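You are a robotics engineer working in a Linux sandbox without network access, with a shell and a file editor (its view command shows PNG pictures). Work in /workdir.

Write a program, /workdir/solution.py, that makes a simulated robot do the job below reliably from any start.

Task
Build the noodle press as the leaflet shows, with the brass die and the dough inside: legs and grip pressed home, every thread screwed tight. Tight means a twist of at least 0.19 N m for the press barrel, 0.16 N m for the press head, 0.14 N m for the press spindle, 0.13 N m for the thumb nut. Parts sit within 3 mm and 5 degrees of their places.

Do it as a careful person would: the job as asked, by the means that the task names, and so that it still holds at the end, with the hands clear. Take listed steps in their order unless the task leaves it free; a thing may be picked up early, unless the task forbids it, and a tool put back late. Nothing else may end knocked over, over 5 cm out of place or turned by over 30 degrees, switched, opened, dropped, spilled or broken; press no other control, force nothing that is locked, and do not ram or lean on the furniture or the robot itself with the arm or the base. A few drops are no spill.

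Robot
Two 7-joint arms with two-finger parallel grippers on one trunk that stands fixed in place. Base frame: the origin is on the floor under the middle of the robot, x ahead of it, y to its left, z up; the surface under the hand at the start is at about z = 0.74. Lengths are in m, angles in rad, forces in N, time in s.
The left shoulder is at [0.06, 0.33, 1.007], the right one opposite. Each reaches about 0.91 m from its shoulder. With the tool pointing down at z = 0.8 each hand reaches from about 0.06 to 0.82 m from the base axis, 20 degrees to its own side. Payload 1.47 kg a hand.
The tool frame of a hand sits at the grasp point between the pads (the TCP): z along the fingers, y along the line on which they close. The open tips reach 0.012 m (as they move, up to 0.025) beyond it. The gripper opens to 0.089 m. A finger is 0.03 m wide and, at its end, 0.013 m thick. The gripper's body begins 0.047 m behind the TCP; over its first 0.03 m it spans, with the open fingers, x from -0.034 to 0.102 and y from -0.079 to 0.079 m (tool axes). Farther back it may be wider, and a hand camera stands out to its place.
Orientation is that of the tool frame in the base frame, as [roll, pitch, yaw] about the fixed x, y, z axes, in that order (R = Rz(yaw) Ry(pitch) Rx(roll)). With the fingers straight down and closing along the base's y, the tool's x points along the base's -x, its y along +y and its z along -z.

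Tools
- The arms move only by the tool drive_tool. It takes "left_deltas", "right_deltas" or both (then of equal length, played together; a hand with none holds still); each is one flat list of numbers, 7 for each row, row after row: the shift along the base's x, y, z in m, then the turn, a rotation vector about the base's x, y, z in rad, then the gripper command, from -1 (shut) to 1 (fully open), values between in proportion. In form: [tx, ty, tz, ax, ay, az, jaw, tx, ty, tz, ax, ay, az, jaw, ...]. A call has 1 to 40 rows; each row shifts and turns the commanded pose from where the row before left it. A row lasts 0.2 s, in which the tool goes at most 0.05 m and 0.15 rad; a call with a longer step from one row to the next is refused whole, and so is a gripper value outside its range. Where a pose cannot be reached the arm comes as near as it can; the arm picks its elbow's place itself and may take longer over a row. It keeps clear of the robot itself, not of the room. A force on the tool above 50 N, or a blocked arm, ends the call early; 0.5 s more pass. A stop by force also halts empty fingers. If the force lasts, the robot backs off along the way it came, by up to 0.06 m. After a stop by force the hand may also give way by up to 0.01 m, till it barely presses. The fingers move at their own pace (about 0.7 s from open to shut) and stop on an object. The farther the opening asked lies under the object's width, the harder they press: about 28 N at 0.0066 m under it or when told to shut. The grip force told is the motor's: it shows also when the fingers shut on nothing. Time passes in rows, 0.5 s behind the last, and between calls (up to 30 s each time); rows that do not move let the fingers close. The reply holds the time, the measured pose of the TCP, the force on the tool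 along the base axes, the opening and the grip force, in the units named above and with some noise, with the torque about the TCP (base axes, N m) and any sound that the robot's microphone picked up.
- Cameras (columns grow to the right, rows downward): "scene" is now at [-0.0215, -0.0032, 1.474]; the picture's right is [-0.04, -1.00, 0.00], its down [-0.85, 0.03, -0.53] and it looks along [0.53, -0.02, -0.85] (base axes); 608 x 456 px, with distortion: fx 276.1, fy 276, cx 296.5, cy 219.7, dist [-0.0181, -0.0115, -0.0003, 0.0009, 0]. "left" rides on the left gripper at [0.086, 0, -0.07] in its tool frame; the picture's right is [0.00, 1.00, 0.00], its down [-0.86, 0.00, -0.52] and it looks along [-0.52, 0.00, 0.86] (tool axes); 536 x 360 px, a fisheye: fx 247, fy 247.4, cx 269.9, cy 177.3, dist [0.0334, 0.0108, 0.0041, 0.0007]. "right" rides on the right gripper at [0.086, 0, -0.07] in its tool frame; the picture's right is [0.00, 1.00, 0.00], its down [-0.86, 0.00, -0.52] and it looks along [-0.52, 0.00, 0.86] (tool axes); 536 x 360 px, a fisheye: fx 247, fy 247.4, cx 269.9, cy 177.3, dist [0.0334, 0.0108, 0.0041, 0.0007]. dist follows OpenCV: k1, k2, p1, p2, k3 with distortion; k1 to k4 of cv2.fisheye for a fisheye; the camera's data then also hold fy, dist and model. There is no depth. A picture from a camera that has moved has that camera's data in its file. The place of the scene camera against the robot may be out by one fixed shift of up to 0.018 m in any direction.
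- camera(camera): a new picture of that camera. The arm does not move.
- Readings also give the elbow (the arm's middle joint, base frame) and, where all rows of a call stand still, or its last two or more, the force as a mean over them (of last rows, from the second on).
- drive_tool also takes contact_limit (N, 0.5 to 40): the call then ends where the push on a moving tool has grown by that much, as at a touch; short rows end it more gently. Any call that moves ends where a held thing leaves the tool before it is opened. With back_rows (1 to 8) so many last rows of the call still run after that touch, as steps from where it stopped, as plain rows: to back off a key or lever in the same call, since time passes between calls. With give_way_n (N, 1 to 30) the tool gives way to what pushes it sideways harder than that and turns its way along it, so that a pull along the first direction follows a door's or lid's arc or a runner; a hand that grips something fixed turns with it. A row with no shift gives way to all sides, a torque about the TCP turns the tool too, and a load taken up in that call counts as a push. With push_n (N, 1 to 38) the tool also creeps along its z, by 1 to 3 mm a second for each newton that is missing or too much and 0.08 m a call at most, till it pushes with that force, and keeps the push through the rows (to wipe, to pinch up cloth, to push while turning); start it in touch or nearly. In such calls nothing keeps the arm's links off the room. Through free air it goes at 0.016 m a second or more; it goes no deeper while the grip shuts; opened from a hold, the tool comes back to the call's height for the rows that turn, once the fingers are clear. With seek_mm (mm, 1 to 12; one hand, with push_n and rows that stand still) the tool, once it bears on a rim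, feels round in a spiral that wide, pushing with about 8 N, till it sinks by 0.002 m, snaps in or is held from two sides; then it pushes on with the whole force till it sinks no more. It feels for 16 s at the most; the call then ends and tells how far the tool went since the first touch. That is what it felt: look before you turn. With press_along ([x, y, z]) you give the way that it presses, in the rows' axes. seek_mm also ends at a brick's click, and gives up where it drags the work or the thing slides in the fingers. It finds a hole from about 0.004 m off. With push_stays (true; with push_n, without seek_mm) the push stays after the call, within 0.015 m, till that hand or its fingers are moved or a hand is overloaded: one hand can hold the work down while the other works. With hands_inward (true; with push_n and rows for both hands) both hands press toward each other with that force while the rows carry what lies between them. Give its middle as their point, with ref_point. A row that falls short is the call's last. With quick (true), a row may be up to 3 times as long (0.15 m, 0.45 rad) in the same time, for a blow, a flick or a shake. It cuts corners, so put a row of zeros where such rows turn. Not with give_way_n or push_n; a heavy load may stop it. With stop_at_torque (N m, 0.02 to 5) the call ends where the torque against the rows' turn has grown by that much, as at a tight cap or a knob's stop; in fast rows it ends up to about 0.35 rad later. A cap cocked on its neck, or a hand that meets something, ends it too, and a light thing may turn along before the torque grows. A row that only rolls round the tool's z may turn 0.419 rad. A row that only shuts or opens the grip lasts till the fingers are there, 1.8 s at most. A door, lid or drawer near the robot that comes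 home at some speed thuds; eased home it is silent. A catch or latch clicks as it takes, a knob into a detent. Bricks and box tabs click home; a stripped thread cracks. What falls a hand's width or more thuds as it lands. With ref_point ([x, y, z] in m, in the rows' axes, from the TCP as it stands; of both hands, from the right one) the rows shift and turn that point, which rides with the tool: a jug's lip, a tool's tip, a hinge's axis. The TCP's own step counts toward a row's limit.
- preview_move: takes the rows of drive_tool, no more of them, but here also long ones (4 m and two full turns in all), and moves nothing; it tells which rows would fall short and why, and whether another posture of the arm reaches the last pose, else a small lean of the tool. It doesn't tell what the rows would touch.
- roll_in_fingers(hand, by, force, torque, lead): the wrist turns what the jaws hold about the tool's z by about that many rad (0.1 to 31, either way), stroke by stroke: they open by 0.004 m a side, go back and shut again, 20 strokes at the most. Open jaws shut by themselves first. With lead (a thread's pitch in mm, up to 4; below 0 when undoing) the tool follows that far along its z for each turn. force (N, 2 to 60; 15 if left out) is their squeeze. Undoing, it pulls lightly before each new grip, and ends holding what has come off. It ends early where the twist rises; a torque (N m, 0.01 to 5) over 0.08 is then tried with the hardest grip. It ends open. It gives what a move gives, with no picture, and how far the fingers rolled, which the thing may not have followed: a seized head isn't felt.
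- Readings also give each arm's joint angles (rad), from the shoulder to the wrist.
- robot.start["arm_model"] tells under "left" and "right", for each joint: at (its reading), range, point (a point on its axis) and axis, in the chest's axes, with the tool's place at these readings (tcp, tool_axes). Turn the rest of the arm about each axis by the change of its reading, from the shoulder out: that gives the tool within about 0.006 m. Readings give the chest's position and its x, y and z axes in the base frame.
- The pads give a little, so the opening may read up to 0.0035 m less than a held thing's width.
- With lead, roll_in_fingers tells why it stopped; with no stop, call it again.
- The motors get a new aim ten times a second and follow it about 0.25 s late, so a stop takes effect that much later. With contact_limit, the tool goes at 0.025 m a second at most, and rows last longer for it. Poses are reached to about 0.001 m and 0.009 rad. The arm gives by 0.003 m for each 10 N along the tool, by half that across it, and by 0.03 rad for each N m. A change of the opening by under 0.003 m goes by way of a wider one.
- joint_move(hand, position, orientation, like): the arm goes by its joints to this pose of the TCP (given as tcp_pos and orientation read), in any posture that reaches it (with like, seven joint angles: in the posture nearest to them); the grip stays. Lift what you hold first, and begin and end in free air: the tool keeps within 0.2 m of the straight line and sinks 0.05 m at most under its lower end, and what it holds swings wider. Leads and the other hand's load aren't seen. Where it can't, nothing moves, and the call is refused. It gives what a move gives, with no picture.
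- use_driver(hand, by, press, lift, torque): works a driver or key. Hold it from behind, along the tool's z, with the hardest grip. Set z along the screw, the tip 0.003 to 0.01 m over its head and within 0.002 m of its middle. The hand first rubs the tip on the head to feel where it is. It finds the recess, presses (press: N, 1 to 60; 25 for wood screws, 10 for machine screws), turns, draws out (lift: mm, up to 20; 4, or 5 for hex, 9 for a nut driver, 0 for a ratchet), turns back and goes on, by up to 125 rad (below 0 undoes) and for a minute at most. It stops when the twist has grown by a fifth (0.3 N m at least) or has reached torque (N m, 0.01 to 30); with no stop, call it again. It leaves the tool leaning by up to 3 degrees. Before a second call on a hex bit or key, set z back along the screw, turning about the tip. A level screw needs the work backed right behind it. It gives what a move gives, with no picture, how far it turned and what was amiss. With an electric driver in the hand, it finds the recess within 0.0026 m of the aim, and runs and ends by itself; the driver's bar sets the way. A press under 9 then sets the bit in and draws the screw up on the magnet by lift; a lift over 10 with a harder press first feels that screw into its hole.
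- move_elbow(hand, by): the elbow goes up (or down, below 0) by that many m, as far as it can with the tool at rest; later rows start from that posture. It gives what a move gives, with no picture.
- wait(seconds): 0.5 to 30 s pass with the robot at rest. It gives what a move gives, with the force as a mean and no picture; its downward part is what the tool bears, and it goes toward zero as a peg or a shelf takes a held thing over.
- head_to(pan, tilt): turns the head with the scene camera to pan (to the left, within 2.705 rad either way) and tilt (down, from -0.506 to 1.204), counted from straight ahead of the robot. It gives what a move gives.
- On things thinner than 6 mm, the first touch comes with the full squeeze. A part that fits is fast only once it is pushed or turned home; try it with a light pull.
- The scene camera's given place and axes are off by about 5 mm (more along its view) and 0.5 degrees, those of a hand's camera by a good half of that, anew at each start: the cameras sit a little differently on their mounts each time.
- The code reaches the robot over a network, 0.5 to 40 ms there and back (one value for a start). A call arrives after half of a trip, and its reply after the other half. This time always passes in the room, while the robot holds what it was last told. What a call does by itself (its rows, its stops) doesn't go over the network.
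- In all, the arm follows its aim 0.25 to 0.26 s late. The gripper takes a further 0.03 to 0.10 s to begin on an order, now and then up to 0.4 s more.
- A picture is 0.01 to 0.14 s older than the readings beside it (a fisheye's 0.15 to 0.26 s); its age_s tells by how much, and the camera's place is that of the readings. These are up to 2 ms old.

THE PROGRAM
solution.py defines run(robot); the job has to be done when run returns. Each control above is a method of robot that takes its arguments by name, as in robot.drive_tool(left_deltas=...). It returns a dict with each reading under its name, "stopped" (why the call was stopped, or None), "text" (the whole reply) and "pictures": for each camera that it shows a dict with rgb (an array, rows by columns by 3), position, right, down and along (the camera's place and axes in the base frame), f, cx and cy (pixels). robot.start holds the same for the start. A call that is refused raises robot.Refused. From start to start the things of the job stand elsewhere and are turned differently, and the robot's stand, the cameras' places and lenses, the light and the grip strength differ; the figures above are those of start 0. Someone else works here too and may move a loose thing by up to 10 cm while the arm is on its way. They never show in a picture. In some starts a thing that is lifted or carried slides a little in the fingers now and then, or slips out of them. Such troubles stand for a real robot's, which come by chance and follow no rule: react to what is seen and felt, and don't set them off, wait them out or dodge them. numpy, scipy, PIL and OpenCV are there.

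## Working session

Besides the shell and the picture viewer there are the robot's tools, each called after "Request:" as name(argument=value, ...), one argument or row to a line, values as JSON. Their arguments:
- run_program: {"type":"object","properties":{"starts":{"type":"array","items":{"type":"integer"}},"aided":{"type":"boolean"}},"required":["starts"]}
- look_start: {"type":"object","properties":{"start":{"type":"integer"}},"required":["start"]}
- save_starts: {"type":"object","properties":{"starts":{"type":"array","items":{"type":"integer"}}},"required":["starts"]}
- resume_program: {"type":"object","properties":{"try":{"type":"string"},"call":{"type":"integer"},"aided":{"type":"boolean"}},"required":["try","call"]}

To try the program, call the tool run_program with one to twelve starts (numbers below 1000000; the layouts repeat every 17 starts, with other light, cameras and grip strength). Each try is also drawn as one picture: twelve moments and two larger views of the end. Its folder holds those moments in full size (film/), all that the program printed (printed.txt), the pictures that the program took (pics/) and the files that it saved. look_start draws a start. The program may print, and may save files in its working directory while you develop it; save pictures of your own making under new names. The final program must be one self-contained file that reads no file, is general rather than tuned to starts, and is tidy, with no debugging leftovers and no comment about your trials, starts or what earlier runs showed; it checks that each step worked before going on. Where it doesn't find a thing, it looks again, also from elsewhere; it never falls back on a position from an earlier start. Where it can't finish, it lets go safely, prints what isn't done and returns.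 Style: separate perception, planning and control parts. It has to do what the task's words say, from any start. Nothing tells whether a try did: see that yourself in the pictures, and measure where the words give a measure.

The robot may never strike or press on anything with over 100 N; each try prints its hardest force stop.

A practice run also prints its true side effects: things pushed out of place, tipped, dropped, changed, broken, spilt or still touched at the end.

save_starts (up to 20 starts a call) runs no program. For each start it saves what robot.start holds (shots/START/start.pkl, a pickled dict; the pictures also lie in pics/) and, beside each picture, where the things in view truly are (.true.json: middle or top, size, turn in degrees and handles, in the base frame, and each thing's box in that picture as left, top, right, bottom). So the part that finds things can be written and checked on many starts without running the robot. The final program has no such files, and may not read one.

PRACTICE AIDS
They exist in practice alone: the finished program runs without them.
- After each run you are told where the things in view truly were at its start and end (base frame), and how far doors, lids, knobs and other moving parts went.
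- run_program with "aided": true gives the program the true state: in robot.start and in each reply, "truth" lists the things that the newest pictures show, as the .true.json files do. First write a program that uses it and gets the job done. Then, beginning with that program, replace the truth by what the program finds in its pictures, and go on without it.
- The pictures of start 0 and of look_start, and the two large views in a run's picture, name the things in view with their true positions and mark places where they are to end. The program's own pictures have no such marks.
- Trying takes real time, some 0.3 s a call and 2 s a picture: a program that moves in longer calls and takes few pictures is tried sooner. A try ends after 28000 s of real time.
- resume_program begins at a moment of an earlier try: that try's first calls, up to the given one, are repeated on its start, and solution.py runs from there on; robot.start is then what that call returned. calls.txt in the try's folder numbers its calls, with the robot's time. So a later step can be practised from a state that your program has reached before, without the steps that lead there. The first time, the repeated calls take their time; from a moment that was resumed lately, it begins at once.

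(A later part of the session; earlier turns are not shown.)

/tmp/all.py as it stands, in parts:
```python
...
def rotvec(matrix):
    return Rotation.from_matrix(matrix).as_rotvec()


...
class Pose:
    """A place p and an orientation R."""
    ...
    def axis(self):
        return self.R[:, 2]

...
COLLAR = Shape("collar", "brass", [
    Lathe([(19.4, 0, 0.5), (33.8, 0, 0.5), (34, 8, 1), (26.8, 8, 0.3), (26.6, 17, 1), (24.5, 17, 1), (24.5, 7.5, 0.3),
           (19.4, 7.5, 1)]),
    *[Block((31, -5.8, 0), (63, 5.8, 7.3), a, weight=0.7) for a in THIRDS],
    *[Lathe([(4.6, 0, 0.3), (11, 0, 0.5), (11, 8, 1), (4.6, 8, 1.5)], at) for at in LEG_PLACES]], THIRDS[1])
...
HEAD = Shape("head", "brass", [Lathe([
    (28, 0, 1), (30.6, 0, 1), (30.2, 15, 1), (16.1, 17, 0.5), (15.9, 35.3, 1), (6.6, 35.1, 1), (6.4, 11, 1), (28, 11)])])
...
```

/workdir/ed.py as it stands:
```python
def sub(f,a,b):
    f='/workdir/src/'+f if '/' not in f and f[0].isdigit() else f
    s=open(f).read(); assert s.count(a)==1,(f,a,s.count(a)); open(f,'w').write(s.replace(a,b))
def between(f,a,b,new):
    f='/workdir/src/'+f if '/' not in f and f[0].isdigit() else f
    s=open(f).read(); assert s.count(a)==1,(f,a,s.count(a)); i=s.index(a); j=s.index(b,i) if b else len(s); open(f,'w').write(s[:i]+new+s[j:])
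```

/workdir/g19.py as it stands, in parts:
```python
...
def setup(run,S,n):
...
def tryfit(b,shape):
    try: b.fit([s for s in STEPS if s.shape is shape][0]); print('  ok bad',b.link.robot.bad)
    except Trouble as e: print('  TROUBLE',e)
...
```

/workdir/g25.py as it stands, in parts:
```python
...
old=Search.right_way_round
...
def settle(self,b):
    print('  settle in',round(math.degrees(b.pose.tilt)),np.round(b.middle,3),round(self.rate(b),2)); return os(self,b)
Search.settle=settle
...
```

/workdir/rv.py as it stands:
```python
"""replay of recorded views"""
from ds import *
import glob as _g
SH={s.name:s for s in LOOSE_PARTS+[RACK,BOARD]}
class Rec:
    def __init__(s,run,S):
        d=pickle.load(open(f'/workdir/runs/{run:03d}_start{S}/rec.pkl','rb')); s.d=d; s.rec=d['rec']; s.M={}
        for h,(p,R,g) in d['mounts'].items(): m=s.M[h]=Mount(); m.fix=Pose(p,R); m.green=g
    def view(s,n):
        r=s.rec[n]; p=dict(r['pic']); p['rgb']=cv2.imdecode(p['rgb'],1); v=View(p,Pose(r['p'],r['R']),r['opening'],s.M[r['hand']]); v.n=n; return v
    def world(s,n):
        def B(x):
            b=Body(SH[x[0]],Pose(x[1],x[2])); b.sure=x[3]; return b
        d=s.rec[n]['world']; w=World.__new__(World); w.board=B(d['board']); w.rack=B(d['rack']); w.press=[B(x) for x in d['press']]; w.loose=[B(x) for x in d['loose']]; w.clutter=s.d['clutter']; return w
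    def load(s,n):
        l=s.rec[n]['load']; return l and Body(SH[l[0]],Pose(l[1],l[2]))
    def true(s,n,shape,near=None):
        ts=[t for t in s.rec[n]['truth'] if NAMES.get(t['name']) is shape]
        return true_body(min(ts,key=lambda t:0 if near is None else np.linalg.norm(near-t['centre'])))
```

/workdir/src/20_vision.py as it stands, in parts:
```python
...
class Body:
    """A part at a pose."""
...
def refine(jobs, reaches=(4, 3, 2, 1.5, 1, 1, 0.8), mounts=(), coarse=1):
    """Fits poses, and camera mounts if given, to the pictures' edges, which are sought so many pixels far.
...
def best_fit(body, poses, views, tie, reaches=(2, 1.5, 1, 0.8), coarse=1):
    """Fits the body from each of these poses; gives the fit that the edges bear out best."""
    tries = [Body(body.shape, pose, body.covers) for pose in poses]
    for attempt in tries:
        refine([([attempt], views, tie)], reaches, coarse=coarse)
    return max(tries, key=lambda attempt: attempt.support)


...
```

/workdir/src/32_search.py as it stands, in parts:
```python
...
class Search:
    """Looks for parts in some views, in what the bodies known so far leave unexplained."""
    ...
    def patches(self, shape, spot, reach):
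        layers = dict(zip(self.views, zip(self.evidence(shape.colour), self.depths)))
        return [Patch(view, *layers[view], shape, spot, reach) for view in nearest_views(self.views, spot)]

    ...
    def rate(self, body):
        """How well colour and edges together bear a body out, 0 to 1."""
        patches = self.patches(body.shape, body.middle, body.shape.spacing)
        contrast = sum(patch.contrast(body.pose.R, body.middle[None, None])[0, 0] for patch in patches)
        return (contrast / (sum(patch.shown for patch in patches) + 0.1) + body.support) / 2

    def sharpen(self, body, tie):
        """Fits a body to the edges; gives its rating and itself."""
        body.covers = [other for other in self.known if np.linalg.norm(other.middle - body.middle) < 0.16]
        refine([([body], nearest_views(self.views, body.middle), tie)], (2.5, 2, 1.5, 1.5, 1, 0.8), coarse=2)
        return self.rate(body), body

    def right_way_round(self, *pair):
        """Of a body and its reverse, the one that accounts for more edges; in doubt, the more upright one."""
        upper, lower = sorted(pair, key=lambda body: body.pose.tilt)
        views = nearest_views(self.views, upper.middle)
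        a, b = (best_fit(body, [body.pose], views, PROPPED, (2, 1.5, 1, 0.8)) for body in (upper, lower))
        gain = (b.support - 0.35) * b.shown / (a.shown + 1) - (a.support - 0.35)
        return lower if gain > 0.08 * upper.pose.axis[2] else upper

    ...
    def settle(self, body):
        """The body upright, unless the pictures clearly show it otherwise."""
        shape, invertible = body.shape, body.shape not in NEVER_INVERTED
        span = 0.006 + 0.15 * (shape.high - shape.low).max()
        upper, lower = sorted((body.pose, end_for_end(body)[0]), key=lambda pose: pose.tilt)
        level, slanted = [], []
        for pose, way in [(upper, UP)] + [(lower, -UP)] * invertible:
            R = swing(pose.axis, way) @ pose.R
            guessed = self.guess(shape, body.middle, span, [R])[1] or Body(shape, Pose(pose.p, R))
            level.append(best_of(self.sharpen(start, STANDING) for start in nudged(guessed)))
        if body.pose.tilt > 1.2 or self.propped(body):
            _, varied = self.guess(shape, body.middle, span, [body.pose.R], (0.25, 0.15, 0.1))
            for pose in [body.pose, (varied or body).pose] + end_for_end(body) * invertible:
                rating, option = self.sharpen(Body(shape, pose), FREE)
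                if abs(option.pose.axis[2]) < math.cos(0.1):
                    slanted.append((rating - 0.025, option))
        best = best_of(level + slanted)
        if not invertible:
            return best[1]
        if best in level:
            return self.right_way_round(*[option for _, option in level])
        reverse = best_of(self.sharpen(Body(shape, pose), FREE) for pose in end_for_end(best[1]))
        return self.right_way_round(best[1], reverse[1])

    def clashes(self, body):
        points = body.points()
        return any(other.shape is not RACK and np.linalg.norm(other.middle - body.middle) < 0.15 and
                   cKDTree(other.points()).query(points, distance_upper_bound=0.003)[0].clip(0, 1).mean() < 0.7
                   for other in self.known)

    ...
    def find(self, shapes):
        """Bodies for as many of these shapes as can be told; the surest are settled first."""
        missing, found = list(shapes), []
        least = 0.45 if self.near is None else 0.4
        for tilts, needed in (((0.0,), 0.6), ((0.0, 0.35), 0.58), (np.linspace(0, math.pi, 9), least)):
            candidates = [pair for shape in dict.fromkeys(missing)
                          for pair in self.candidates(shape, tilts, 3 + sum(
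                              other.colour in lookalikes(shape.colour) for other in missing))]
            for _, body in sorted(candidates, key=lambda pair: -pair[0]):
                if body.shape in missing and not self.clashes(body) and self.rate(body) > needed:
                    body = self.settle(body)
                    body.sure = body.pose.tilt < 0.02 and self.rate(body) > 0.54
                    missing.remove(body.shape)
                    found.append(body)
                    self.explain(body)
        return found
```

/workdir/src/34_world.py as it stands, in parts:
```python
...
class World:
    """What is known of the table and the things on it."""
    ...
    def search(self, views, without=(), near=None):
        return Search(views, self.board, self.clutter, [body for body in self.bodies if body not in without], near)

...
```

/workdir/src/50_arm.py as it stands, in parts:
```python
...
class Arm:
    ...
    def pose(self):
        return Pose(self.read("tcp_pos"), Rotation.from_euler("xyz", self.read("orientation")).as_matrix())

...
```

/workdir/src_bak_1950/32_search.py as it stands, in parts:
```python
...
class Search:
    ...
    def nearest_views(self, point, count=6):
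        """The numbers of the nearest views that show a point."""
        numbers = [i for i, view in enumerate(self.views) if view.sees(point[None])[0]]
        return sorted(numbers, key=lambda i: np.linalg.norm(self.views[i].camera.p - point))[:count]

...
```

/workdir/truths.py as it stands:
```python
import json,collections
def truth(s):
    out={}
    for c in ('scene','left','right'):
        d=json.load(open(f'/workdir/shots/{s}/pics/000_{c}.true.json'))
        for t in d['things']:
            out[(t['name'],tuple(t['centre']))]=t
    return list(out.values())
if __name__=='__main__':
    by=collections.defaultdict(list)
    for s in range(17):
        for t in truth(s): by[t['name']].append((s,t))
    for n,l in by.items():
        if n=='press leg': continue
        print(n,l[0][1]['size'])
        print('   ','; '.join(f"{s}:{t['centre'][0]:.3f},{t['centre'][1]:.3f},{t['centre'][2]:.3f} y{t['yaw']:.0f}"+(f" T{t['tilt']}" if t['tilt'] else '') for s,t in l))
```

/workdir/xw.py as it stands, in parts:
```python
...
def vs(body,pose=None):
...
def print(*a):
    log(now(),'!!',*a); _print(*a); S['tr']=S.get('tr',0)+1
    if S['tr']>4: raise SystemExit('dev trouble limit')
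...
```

```bash
cd /workdir && export OMP_NUM_THREADS=1 OPENBLAS_NUM_THREADS=1 && cat > g26.py <<'E'
from rv import *
osh=Search.sharpen
def sh(self,b,tie):
    a=(round(math.degrees(b.pose.tilt)),np.round(b.middle,3)); r,b=osh(self,b,tie); print('   ',a,'->',round(math.degrees(b.pose.tilt)),np.round(b.middle,3),'rate %.2f s%.2f shown %d'%(r,b.support,b.shown),[round(p.shown,2) for p in self.patches(b.shape,b.middle,b.shape.spacing)]); return r,b
Search.sharpen=sh
os=Search.settle
def settle(self,b):
    print('  settle in',round(math.degrees(b.pose.tilt)),np.round(b.middle,3),round(self.rate(b),2)); return os(self,b)
Search.settle=settle
run,S,g=map(int,sys.argv[1:4]); shape=SH[sys.argv[4]]
R=Rec(run,S); w=R.world(g); vs=[R.view(n) for n in range(g,g+3)]; place=np.mean([v.tool.p for v in vs],0); place[2]=0.77
t=R.true(g+2,shape,place); print(S,t.t,place)
f=w.search(vs,near=place).find([shape])
E
python3 g26.py 30 66 47 dish; diff <(sed -n '/def settle/,$p' src_bak_1950/32_search.py) <(sed -n '/def settle/,$p' src/32_search.py) | grep "^<"
```

```text
66 {'name': 'noodle dish', 'centre': [0.407, 0.157, 0.773], 'size': [0.106, 0.103, 0.026], 'yaw': -90.0, 'tilt': 16, 'foot_top_z': [0.744, 0.802]} [0.4066 0.1569 0.77  ]
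    (0, array([0.408, 0.161, 0.763])) -> 0 [0.407 0.16  0.763] rate 0.44 s0.32 shown 231 [0.99, 0.92, 0.75]
    (0, array([0.235, 0.309, 0.753])) -> 0 [0.236 0.309 0.753] rate 0.34 s0.21 shown 54 [0.61, 0.26]
    (0, array([0.453, 0.322, 0.763])) -> 0 [0.457 0.322 0.763] rate 0.27 s0.22 shown 42 [0.74]
    (12, array([0.41 , 0.154, 0.778])) -> 12 [0.409 0.154 0.775] rate 0.50 s0.30 shown 264 [0.97, 0.84, 0.97]
    (27, array([0.455, 0.333, 0.779])) -> 28 [0.454 0.333 0.778] rate 0.38 s0.22 shown 64 [0.7]
    (14, array([ 0.214, -0.002,  0.772])) -> 14 [ 0.217 -0.005  0.772] rate 0.51 s0.22 shown 46 [0.44]
    (14, array([0.413, 0.153, 0.78 ])) -> 14 [0.411 0.153 0.778] rate 0.45 s0.24 shown 261 [0.97, 0.85, 0.96]
    (28, array([0.451, 0.331, 0.78 ])) -> 32 [0.449 0.336 0.777] rate 0.38 s0.22 shown 64 [0.69]
    (44, array([0.253, 0.01 , 0.787])) -> 42 [0.252 0.008 0.788] rate 0.45 s0.11 shown 11 [0.41]
  settle in 42 [0.252 0.008 0.788] 0.45
    (0, array([ 0.231, -0.014,  0.763])) -> 0 [ 0.223 -0.012  0.763] rate 0.11 s0.26 shown 32 [0.47]
    (42, array([0.252, 0.008, 0.788])) -> 41 [0.253 0.004 0.789] rate 0.39 s0.09 shown 10 [0.42]
    (42, array([0.25 , 0.001, 0.786])) -> 38 [ 0.25  -0.002  0.789] rate 0.27 s0.12 shown 15 [0.44]
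<         shape = body.shape
<         _, upright = self.guess(shape, body.middle, span, [swing(body.pose.axis, UP) @ body.pose.R])
<         options = [self.sharpen(start, STANDING) for start in nudged(upright or body)]
<         if shape is BASE:       # its sockets show only by their edges, not in its silhouette
<             views = [self.views[i] for i in self.nearest_views(body.middle, 4)]
<             sockets = Body(SOCKETS, options[0][1].pose)
<             sockets = best_fit(sockets, spun(sockets.pose, BASE.period, 30), views, TURNING, (2.5, 2, 1.5, 1))
<             return self.sharpen(Body(BASE, Pose(options[0][1].pose.p, yaw_turn(sockets.pose.yaw))), STANDING)[1]
<             reversed_ = Body(shape, body.pose.turned(turn(math.pi * unit(np.cross(UP, body.pose.axis))), body.middle))
<             for option in [body, varied or body] + [reversed_] * (body.pose.tilt > 1.2):
<                 rating, option = self.sharpen(Body(shape, option.pose), FREE)
<                 options += [(rating - 0.025, option)] * (option.pose.tilt > 0.1)
<         return max(options, key=lambda pair: pair[0])[1]
<         span = 0.008 + 0.2 * (shape.high - shape.low)[:2].max() + 0.35 * shape.height * math.sin(max(tilts))
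<         height = 0.01 + shape.middle[2] * math.cos(np.mean(tilts))
<         turns, steps = list(orientations(shape, tilts)), (0.2, 0.12) * (max(tilts) > 0)
<         for tilts, needed in (((0.0,), 0.6), ((0.0, 0.35), 0.58), ((0.0, 0.4, 0.8, 1.2, math.pi / 2), least)):
```

```bash
cd /workdir && export OMP_NUM_THREADS=1 OPENBLAS_NUM_THREADS=1 && python3 - <<'E'
from ed import *
between('32_search.py','''    def sharpen(self, body, tie):''','''    def right_way_round''','''    def sharpen(self, body, tie):
        """Fits a body to the edges; gives its rating and itself. In close views the edges may lie farther off."""
        body.covers = [other for other in self.known if np.linalg.norm(other.middle - body.middle) < 0.16]
        views, start = nearest_views(self.views, body.middle), body.pose
        refine([([body], views, tie)], (2.5, 2, 1.5, 1.5, 1, 0.8), coarse=2)
        if self.near is not None and body.support < 0.55:
            other = best_fit(body, [start], views, tie, (6, 5, 4, 3, 3, 2, 1.5, 1, 0.8), coarse=2)
            body = other if other.support > body.support + 0.03 else body
        return self.rate(body), body

''')
sub('32_search.py','''                if body.shape in missing and not self.clashes(body) and self.rate(body) > needed:''','''                if body.shape in missing and body.support > 0.2 and not self.clashes(body) and self.rate(body) > needed:''')
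E
python3 g26.py 30 66 47 dish; python3 g26.py 30 66 31 dish | tail -8; (time timeout 560 python3 g24.py 25) 2>&1 | grep -v "^\.*$" | tail -30
```

```text
66 {'name': 'noodle dish', 'centre': [0.407, 0.157, 0.773], 'size': [0.106, 0.103, 0.026], 'yaw': -90.0, 'tilt': 16, 'foot_top_z': [0.744, 0.802]} [0.4066 0.1569 0.77  ]
    (0, array([0.408, 0.161, 0.763])) -> 0 [0.407 0.16  0.763] rate 0.44 s0.32 shown 231 [0.99, 0.92, 0.75]
    (0, array([0.235, 0.309, 0.753])) -> 0 [0.236 0.309 0.753] rate 0.34 s0.21 shown 54 [0.61, 0.26]
    (0, array([0.453, 0.322, 0.763])) -> 0 [0.457 0.322 0.763] rate 0.27 s0.22 shown 42 [0.74]
    (12, array([0.41 , 0.154, 0.778])) -> 15 [0.407 0.157 0.773] rate 0.84 s0.79 shown 251 [0.96, 0.98, 0.83]
    (27, array([0.455, 0.333, 0.779])) -> 27 [0.451 0.329 0.778] rate 0.39 s0.26 shown 60 [0.69]
    (14, array([ 0.214, -0.002,  0.772])) -> 14 [ 0.217 -0.005  0.772] rate 0.51 s0.22 shown 46 [0.44]
  settle in 15 [0.407 0.157 0.773] 0.84
    (0, array([0.409, 0.161, 0.763])) -> 0 [0.408 0.16  0.763] rate 0.43 s0.30 shown 230 [0.99, 0.92, 0.75]
    (15, array([0.407, 0.157, 0.773])) -> 15 [0.407 0.157 0.773] rate 0.84 s0.79 shown 251 [0.96, 0.98, 0.83]
    (15, array([0.407, 0.157, 0.773])) -> 15 [0.407 0.157 0.773] rate 0.84 s0.79 shown 251 [0.96, 0.98, 0.83]
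66 {'name': 'noodle dish', 'centre': [0.407, 0.14, 0.774], 'size': [0.106, 0.103, 0.026], 'yaw': -82.0, 'tilt': 5, 'foot_top_z': [0.755, 0.794]} [0.3501 0.0969 0.77  ]
    (0, array([0.407, 0.145, 0.771])) -> 0 [0.407 0.141 0.771] rate 0.62 s0.45 shown 222 [0.91, 0.7, 0.55]
    (0, array([ 0.161, -0.04 ,  0.753])) -> 0 [ 0.174 -0.031  0.753] rate 0.18 s0.22 shown 38 [0.71]
    (0, array([0.161, 0.13 , 0.753])) -> 0 [0.166 0.13  0.753] rate 0.19 s0.13 shown 82 [0.97, 0.51]
  settle in 0 [0.407 0.141 0.771] 0.62
    (0, array([0.407, 0.141, 0.771])) -> 0 [0.407 0.141 0.771] rate 0.64 s0.47 shown 222 [0.91, 0.7, 0.55]
    (0, array([0.407, 0.141, 0.771])) -> 5 [0.407 0.14  0.775] rate 0.92 s0.80 shown 224 [0.9, 0.74, 0.56]
    (3, array([0.407, 0.141, 0.773])) -> 5 [0.407 0.14  0.775] rate 0.92 s0.81 shown 224 [0.9, 0.74, 0.56]
. | 76 v60 head s0.68 e0.7 tilt 127/125 3s
73 v34 collar s0.62 e30.7 tilt 180/180 4s
67 v22 leg s0.68 e27.7 tilt 90/90 6s. | 67 v56 collar s0.52 e31.4 tilt 180/180 4s
66 v31 dish s0.47 e3.4 tilt 0/5 3s..... | 66 v111 crank NONE true tilt 90 [0.211, -0.252, 0.009]
. | 123 v28 thumb nut s0.52 e1.0 tilt 180/180 1s..
. | 120 v28 thumb nut s0.49 e0.3 tilt 180/180 2s.
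65 v19 leg s0.68 e143.1 tilt 90/0 5s......
60 v22 leg s0.70 e63.2 tilt 95/19 6s....
57 v19 leg s0.51 e91.9 tilt 0/0 5s | 57 v22 leg s0.60 e25.3 tilt 0/0 2s......
..... | 54 v103 thumb nut s0.64 e1.3 tilt 180/180 2s.
real	3m48.336s
user	6m58.019s
sys	0m12.240s
```

```bash
cd /workdir && export OMP_NUM_THREADS=1 OPENBLAS_NUM_THREADS=1 && python3 - <<'E'
from ed import *
sub('32_search.py','''                if abs(option.pose.axis[2]) < math.cos(0.1):
                    slanted.append((rating - 0.025, option))
''','''                slanted.append((rating - (0.025 if abs(option.pose.axis[2]) < math.cos(0.1) else 0.12), option))
''')
E
cat > g15.py <<'E'
from rv import *
from multiprocessing import Pool
def job(a):
    R=Rec(*a); vs=[]
    for m in R.M.values(): m.fix=Pose()
    for n,r in enumerate(R.rec):
        if r['world']: break
        vs.append(R.view(n))
    t0=time.time(); w=World(vs); old=R.world(n)
    d=[min([np.linalg.norm(o.middle-b.middle) for b in w.bodies if b.shape is o.shape]+[9]) for o in old.bodies]
    return '%d n%d/%d d%.1f sure %d/%d tilt%.0f %.0fs'%(a[1],len(w.bodies),len(old.bodies),max(d)*1e3,sum(b.sure for b in w.loose),sum(b.sure for b in old.loose),math.degrees(max(b.pose.tilt for b in w.loose)),time.time()-t0)
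jobs=[(int(d[5:8]),int(d.split('start')[1])) for d in sorted(glob.glob('runs/0[23]*_start*')) if glob.glob(d+'/rec.pkl') and int(d[5:8])>=int(sys.argv[1])]
with Pool(2,maxtasksperchild=1) as p:
    for o in p.imap(job,jobs): print(o,end='; ',flush=True)
E
time timeout 570 python3 g15.py 25
```

```text
18 n17/17 d0.1 sure 13/13 tilt15 47s; 19 n17/17 d0.3 sure 14/14 tilt84 45s; 20 n17/17 d1.9 sure 14/14 tilt82 45s; 21 n17/17 d0.3 sure 13/13 tilt22 66s; 23 n17/16 d4.0 sure 7/11 tilt50 440s; 26 n17/17 d0.1 sure 14/14 tilt10 43s; 30 n17/17 d0.1 sure 13/13 tilt86 42s; 31 n17/17 d1.7 sure 12/13 tilt17 45s; 27 n17/17 d0.6 sure 14/14 tilt22 39s; 28 n17/17 d0.3 sure 14/14 tilt54 42s; 29 n17/17 d0.1 sure 14/14 tilt54 38s; 32 n17/17 d0.1 sure 13/13 tilt19 42s; 34 n17/17 d0.2 sure 13/13 tilt12 62s; 41 n17/17 d0.1 sure 15/15 tilt0 40s; 50 n17/17 d0.1 sure 15/15 tilt0 41s; 
real	9m30.022s
user	17m2.690s
sys	0m18.196s
```

```bash
cd /workdir && export OMP_NUM_THREADS=1 OPENBLAS_NUM_THREADS=1 && cat > g27.py <<'E'
from rv import *
R=Rec(int(sys.argv[1]),int(sys.argv[2])); vs=[]
for m in R.M.values(): m.fix=Pose()
for n,r in enumerate(R.rec):
    if r['world']: break
    vs.append(R.view(n))
t0=time.time()
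os=Search.settle
def settle(self,b):
    r0=self.rate(b); o=os(self,b); print('%3.0fs'%(time.time()-t0),b.shape.name,'%.2f tilt %.0f -> %.2f s%.2f tilt %.0f'%(r0,math.degrees(b.pose.tilt),self.rate(o),o.support,math.degrees(o.pose.tilt)),o.middle,flush=True); return o
Search.settle=settle
w=World(vs)
for h,m in R.M.items(): print(h,m.fix.p*1e3,rotvec(m.fix.R)*1e3,R.d['mounts'][h][0]*1e3,rotvec(R.d['mounts'][h][1])*1e3)
cv2.imwrite('m1.png',np.vstack([np.hstack([cv2.imdecode(R.rec[n]['pic']['rgb'],1)[:,:,::-1] for n in ns]) for ns in ((0,2,4),(6,8,10))]))
E
(timeout 560 python3 g27.py 25 23 > g27.out 2>&1 &) ; cat mock.py | head -70; for l in 3; do timeout 500 python3 mock.py $l 2>&1 | tail -5; done; cat g27.out
```

```text
"""kinematic dry run of planner + control, no vision"""
import glob,pickle,sys,time,traceback,io
exec(compile(''.join(open(f).read() for f in sorted(glob.glob('/workdir/src/*.py'))),'/tmp/all.py','exec'))
open('/tmp/all.py','w').write(''.join(open(f).read() for f in sorted(glob.glob('/workdir/src/*.py'))))
np.set_printoptions(precision=3,suppress=True,linewidth=160)
import truths
NAMES={'press base':BASE,'noodle dish':DISH,'three-armed collar':COLLAR,'brass die':DIE,'rice dough':DOUGH,'piston':PISTON,'crank':CRANK,'press leg':LEG,'press barrel':BARREL,'press head':HEAD,'press spindle':SPINDLE,'thumb nut':NUT,'wooden grip':GRIP,'steel die':STEEL_DIE}
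SH={s.name:s for s in LOOSE_PARTS}
def make_world(L):
    w=World.__new__(World)
    import os
    if os.path.exists(f'worlds/{L}.pkl'):
        d=pickle.load(open(f'worlds/{L}.pkl','rb'))
        w.board=Body(BOARD,Pose(*d['board'])); w.rack=Body(RACK,Pose(*d['rack'])); w.clutter=d['clutter']
        B=[Body(SH[n],Pose(p,R)) for n,p,R,_ in d['bodies']]
    else:
        T=truths.truth(L); B=[]
        legs=sorted([t['centre'] for t in T if t['name']=='press leg'],key=lambda c:c[1])
        m=np.array(legs[1]); yaw=math.atan2(legs[2][1]-legs[0][1],legs[2][0]-legs[0][0])-math.pi/2; R=yaw_turn(yaw)
        w.board=Body(BOARD,Pose((m+R@[-0.12,-0.31,0])*[1,1,0]+[0,0,0.74],R)); w.rack=Body(RACK,Pose((m+R@[0,-0.035,0])*[1,1,0]+[0,0,0.75],R))
        d=pickle.load(open('worlds/0.pkl','rb')); w.clutter=w.board.pose.apply(Pose(*d['board']).local(d['clutter']))
        for t in T:
            if t['name'] not in NAMES: continue
            sh=NAMES[t['name']]; yaw=math.radians(t['yaw']); c=np.array(t['centre'])
            if sh in (BASE,COLLAR): yaw+=math.pi/2
            R=yaw_turn(yaw)
            if t['tilt']>3:
                l=w.board.pose.local(c); e=np.abs(l[:2])-BOARD.high[:2]; k=e.argmax(); o=w.board.pose.R[:,k]*np.sign(l[k])
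                R=turn(np.cross(UP,o)*math.radians(t['tilt']))@R
            B.append(Body(sh,Pose(c-R@((sh.low+sh.high)/2),R)))
    for b in B:
        b.sure=True
    w.press=[b for b in B if b.shape is BASE]; w.loose=[b for b in B if b.shape is not BASE]
    return w
class Mock:
    class Refused(Exception): pass
    def __init__(s,L):
        s.start=pickle.load(open(f'shots/{L}/start.pkl','rb')); s.r={k:v for k,v in s.start.items() if k.startswith(('left_','right_','time'))}
        s.K={h:Kinematics(s.start,h) for h in HANDS}; s.b=None; s.bad=0
    def pose(s,h): return Pose(s.r[h+'_tcp_pos'],Rotation.from_euler('xyz',s.r[h+'_orientation']).as_matrix())
    def set(s,h,P,q):
        s.r[h+'_tcp_pos']=P.p; s.r[h+'_orientation']=Rotation.from_matrix(P.R).as_euler('xyz')
        if q is not None: s.r[h+'_joint angles']=q
    def reply(s,stopped=None,text=''): return dict(s.r,stopped=stopped,text=text)
    def drive_tool(s,left_deltas=None,right_deltas=None,**o):
        h='left' if left_deltas else 'right'; rows=np.array(left_deltas or right_deltas).reshape(-1,7); assert len(rows)<=40
        P=s.pose(h); q=s.r[h+'_joint angles']; arm=s.b.arms[HANDS.index(h)]
        for r in rows:
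            assert np.linalg.norm(r[:3])<=0.05 and np.linalg.norm(r[3:6])<=0.15,r
            P=Pose(P.p+r[:3],turn(r[3:6])@P.R); n=s.K[h].solve(P,q)
            if n is None: s.bad+=1
            else: q=n
        if o.get('contact_limit')==5 and not arm.load: P=P.raised(0.006)
        s.set(h,P,q); w=(rows[-1,6]+1)/2*0.089
        if w<0.001 and s.width: w=s.width
        s.r[h+'_opening']=w; s.r['time']+=0.2*len(rows)+0.5
        return s.reply(text='heard: snap\n' if arm.load and arm.load.shape in (LEG,GRIP) and 'give_way_n' in o else '')
    def joint_move(s,hand,position,orientation,like):
        s.r['time']+=1+np.abs(np.array(like)-s.r[hand+'_joint angles']).max()
        s.set(hand,Pose(position,Rotation.from_euler('xyz',orientation).as_matrix()),np.array(like)); return s.reply()
    def roll_in_fingers(s,hand,**k):
        s.r[hand+'_opening']=s.width+0.008; return s.reply('twist','fingers rolled: 5.0\n')
Arm.look=lambda s:None
World.confirm=lambda s,b,v:True
World.locate_press=lambda s,v,h=():True
_so=World.seat_of; World.seat_of=lambda s,step,v=(),h=():_so(s,step)
World.measure_turn=lambda *a:None
def mf(s,b,step,v):
    x=Body(b.shape,b.pose); x.support=1; return x
World.measure_fitted=mf
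LAYOUT 3 missing [] survey t 40
   leg[l c-1.2] leg[l c-1.2] leg[l c-1.2] dish[l c0.7] collar[l c-0.7] brass die[r c0.9] barrel[l c-1.2] dough[r c0.7] piston[r c1.8] head[r c-1.2] spindle[l c-1.2] crank[r* c1.9 l-15,r c0.6]7s thumb nut[r c-0.3] grip[r* c1.4 l75 d2 aside lying,r* c1.3 l60 d2,r c-1.2]36s
   robot s 471 cpu 70
 28s barrel 0.66 tilt 0 -> 0.66 s0.56 tilt 0 [ 0.6218 -0.0477  0.7875]
 29s leg 0.66 tilt 0 -> 0.66 s0.68 tilt 0 [0.6296 0.5048 0.8099]
 30s dish 0.63 tilt 0 -> 0.63 s0.74 tilt 0 [0.3807 0.4843 0.7628]
 31s leg 0.62 tilt 0 -> 0.61 s0.65 tilt 0 [0.6295 0.4348 0.8099]
 33s collar 0.61 tilt 0 -> 0.61 s0.55 tilt 0 [0.4289 0.3111 0.7585]
```

```bash
cd /workdir && export OMP_NUM_THREADS=1 OPENBLAS_NUM_THREADS=1 && cat > g28.py <<'E'
from g19 import *
for S,g,shape in ((73,34,COLLAR),(67,56,COLLAR),(76,60,HEAD)):
    R=rv.Rec(30,S); w=R.world(g); vs=[R.view(n) for n in range(g,g+3)]; place=np.mean([v.tool.p for v in vs],0); place[2]=0.77
    f=w.search(vs,near=place).find([rv.SH[shape.name]])[0]
    b=setup(30,S,g); o=Body(shape,Pose(f.pose.p,f.pose.R)); o.sure=True; b.world.loose.append(o)
    print(S,shape.name,o.middle,math.degrees(o.pose.tilt),b.world.press[0].pose.p,flush=True); tryfit(b,shape)
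E
timeout 550 python3 g28.py; cat g27.out
```

```text
73 collar [0.5306 0.1713 0.7585] 179.9998132947145 [0.5292 0.0207 0.7501]
   collar left False c3.5 lean-135 d8 hold8 [0.5306 0.1713 0.7585] -> [0.4438 0.2471 0.8294] tilt75 t16
   collar left False c0.7 lean15 d6 hold9 [0.4396 0.24   0.8316] -> [0.4396 0.24   0.75  ] tilt0 t24
   collar left True c-0.7 lean0 d0 hold7 [0.4396 0.24   0.7585] -> [0.5292 0.0207 0.8366] tilt0 t26
  ok bad 0
67 collar [0.4807 0.2457 0.7585] 179.9995724213271 [0.479 0.07  0.75 ]
   collar left False c3.2 lean-120 d8 hold8 [0.4807 0.2457 0.7585] -> [0.3976 0.2902 0.7948] tilt75 t11
   collar left False c1.7 lean-45 d6 hold8 [0.3894 0.2902 0.7969] -> [0.3916 0.2902 0.7613] tilt15 t23
  TROUBLE a pose is out of reach
76 head [ 0.5714 -0.0765  0.7723] 126.83472895208199 [0.4788 0.0701 0.75  ]
   head right False c3.4 lean90 d2 hold15 [ 0.5714 -0.0765  0.7723] -> [ 0.6022 -0.0744  0.7646] tilt30 t26
   head right False c-0.4 lean30 d4 hold13 [ 0.6098 -0.07    0.7799] -> [ 0.6098 -0.07    0.7499] tilt0 t74
   head right True c-1.2 lean0 d0 hold16 [ 0.6098 -0.07    0.7676] -> [0.4788 0.0701 0.9145] tilt0 t77
  ok bad 0
 28s barrel 0.66 tilt 0 -> 0.66 s0.56 tilt 0 [ 0.6218 -0.0477  0.7875]
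 29s leg 0.66 tilt 0 -> 0.66 s0.68 tilt 0 [0.6296 0.5048 0.8099]
 30s dish 0.63 tilt 0 -> 0.63 s0.74 tilt 0 [0.3807 0.4843 0.7628]
 31s leg 0.62 tilt 0 -> 0.61 s0.65 tilt 0 [0.6295 0.4348 0.8099]
 33s collar 0.61 tilt 0 -> 0.61 s0.55 tilt 0 [0.4289 0.3111 0.7585]
 92s piston 0.64 tilt 2 -> 0.59 s0.50 tilt 0 [ 0.3948 -0.1938  0.764 ]
 93s head 0.60 tilt 4 -> 0.56 s0.47 tilt 0 [ 0.6156 -0.2565  0.7677]
 95s brass die 0.59 tilt 25 -> 0.59 s0.55 tilt 25 [ 0.5281 -0.32    0.7567]
393s dough 0.54 tilt 5 -> 0.53 s0.37 tilt 0 [ 0.5484 -0.108   0.77  ]
395s crank 0.53 tilt 158 -> 0.52 s0.49 tilt 0 [0.3341 0.0769 0.7646]
397s leg 0.53 tilt 178 -> 0.53 s0.49 tilt 0 [0.63   0.3635 0.8099]
397s steel die 0.52 tilt 16 -> 0.44 s0.49 tilt 0 [ 0.4767 -0.0318  0.759 ]
398s spindle 0.52 tilt 5 -> 0.53 s0.52 tilt 0 [0.3501 0.2113 0.7965]
398s grip 0.52 tilt 8 -> 0.52 s0.45 tilt 0 [ 0.3564 -0.2873  0.7666]
399s thumb nut 0.48 tilt 49 -> 0.48 s0.50 tilt 50 [ 0.3259 -0.2061  0.7544]
left [1.1966 0.8632 3.4181] [-7.1989 -9.3725 -4.8891] [-0.2441  4.1215  6.6345] [-5.5659 -6.7404 -5.2315]
right [-2.0831  4.139   2.9263] [-3.5934  8.4912  1.4148] [-0.4023  2.5026  3.6002] [-1.8978  5.3381 -0.1659]
```

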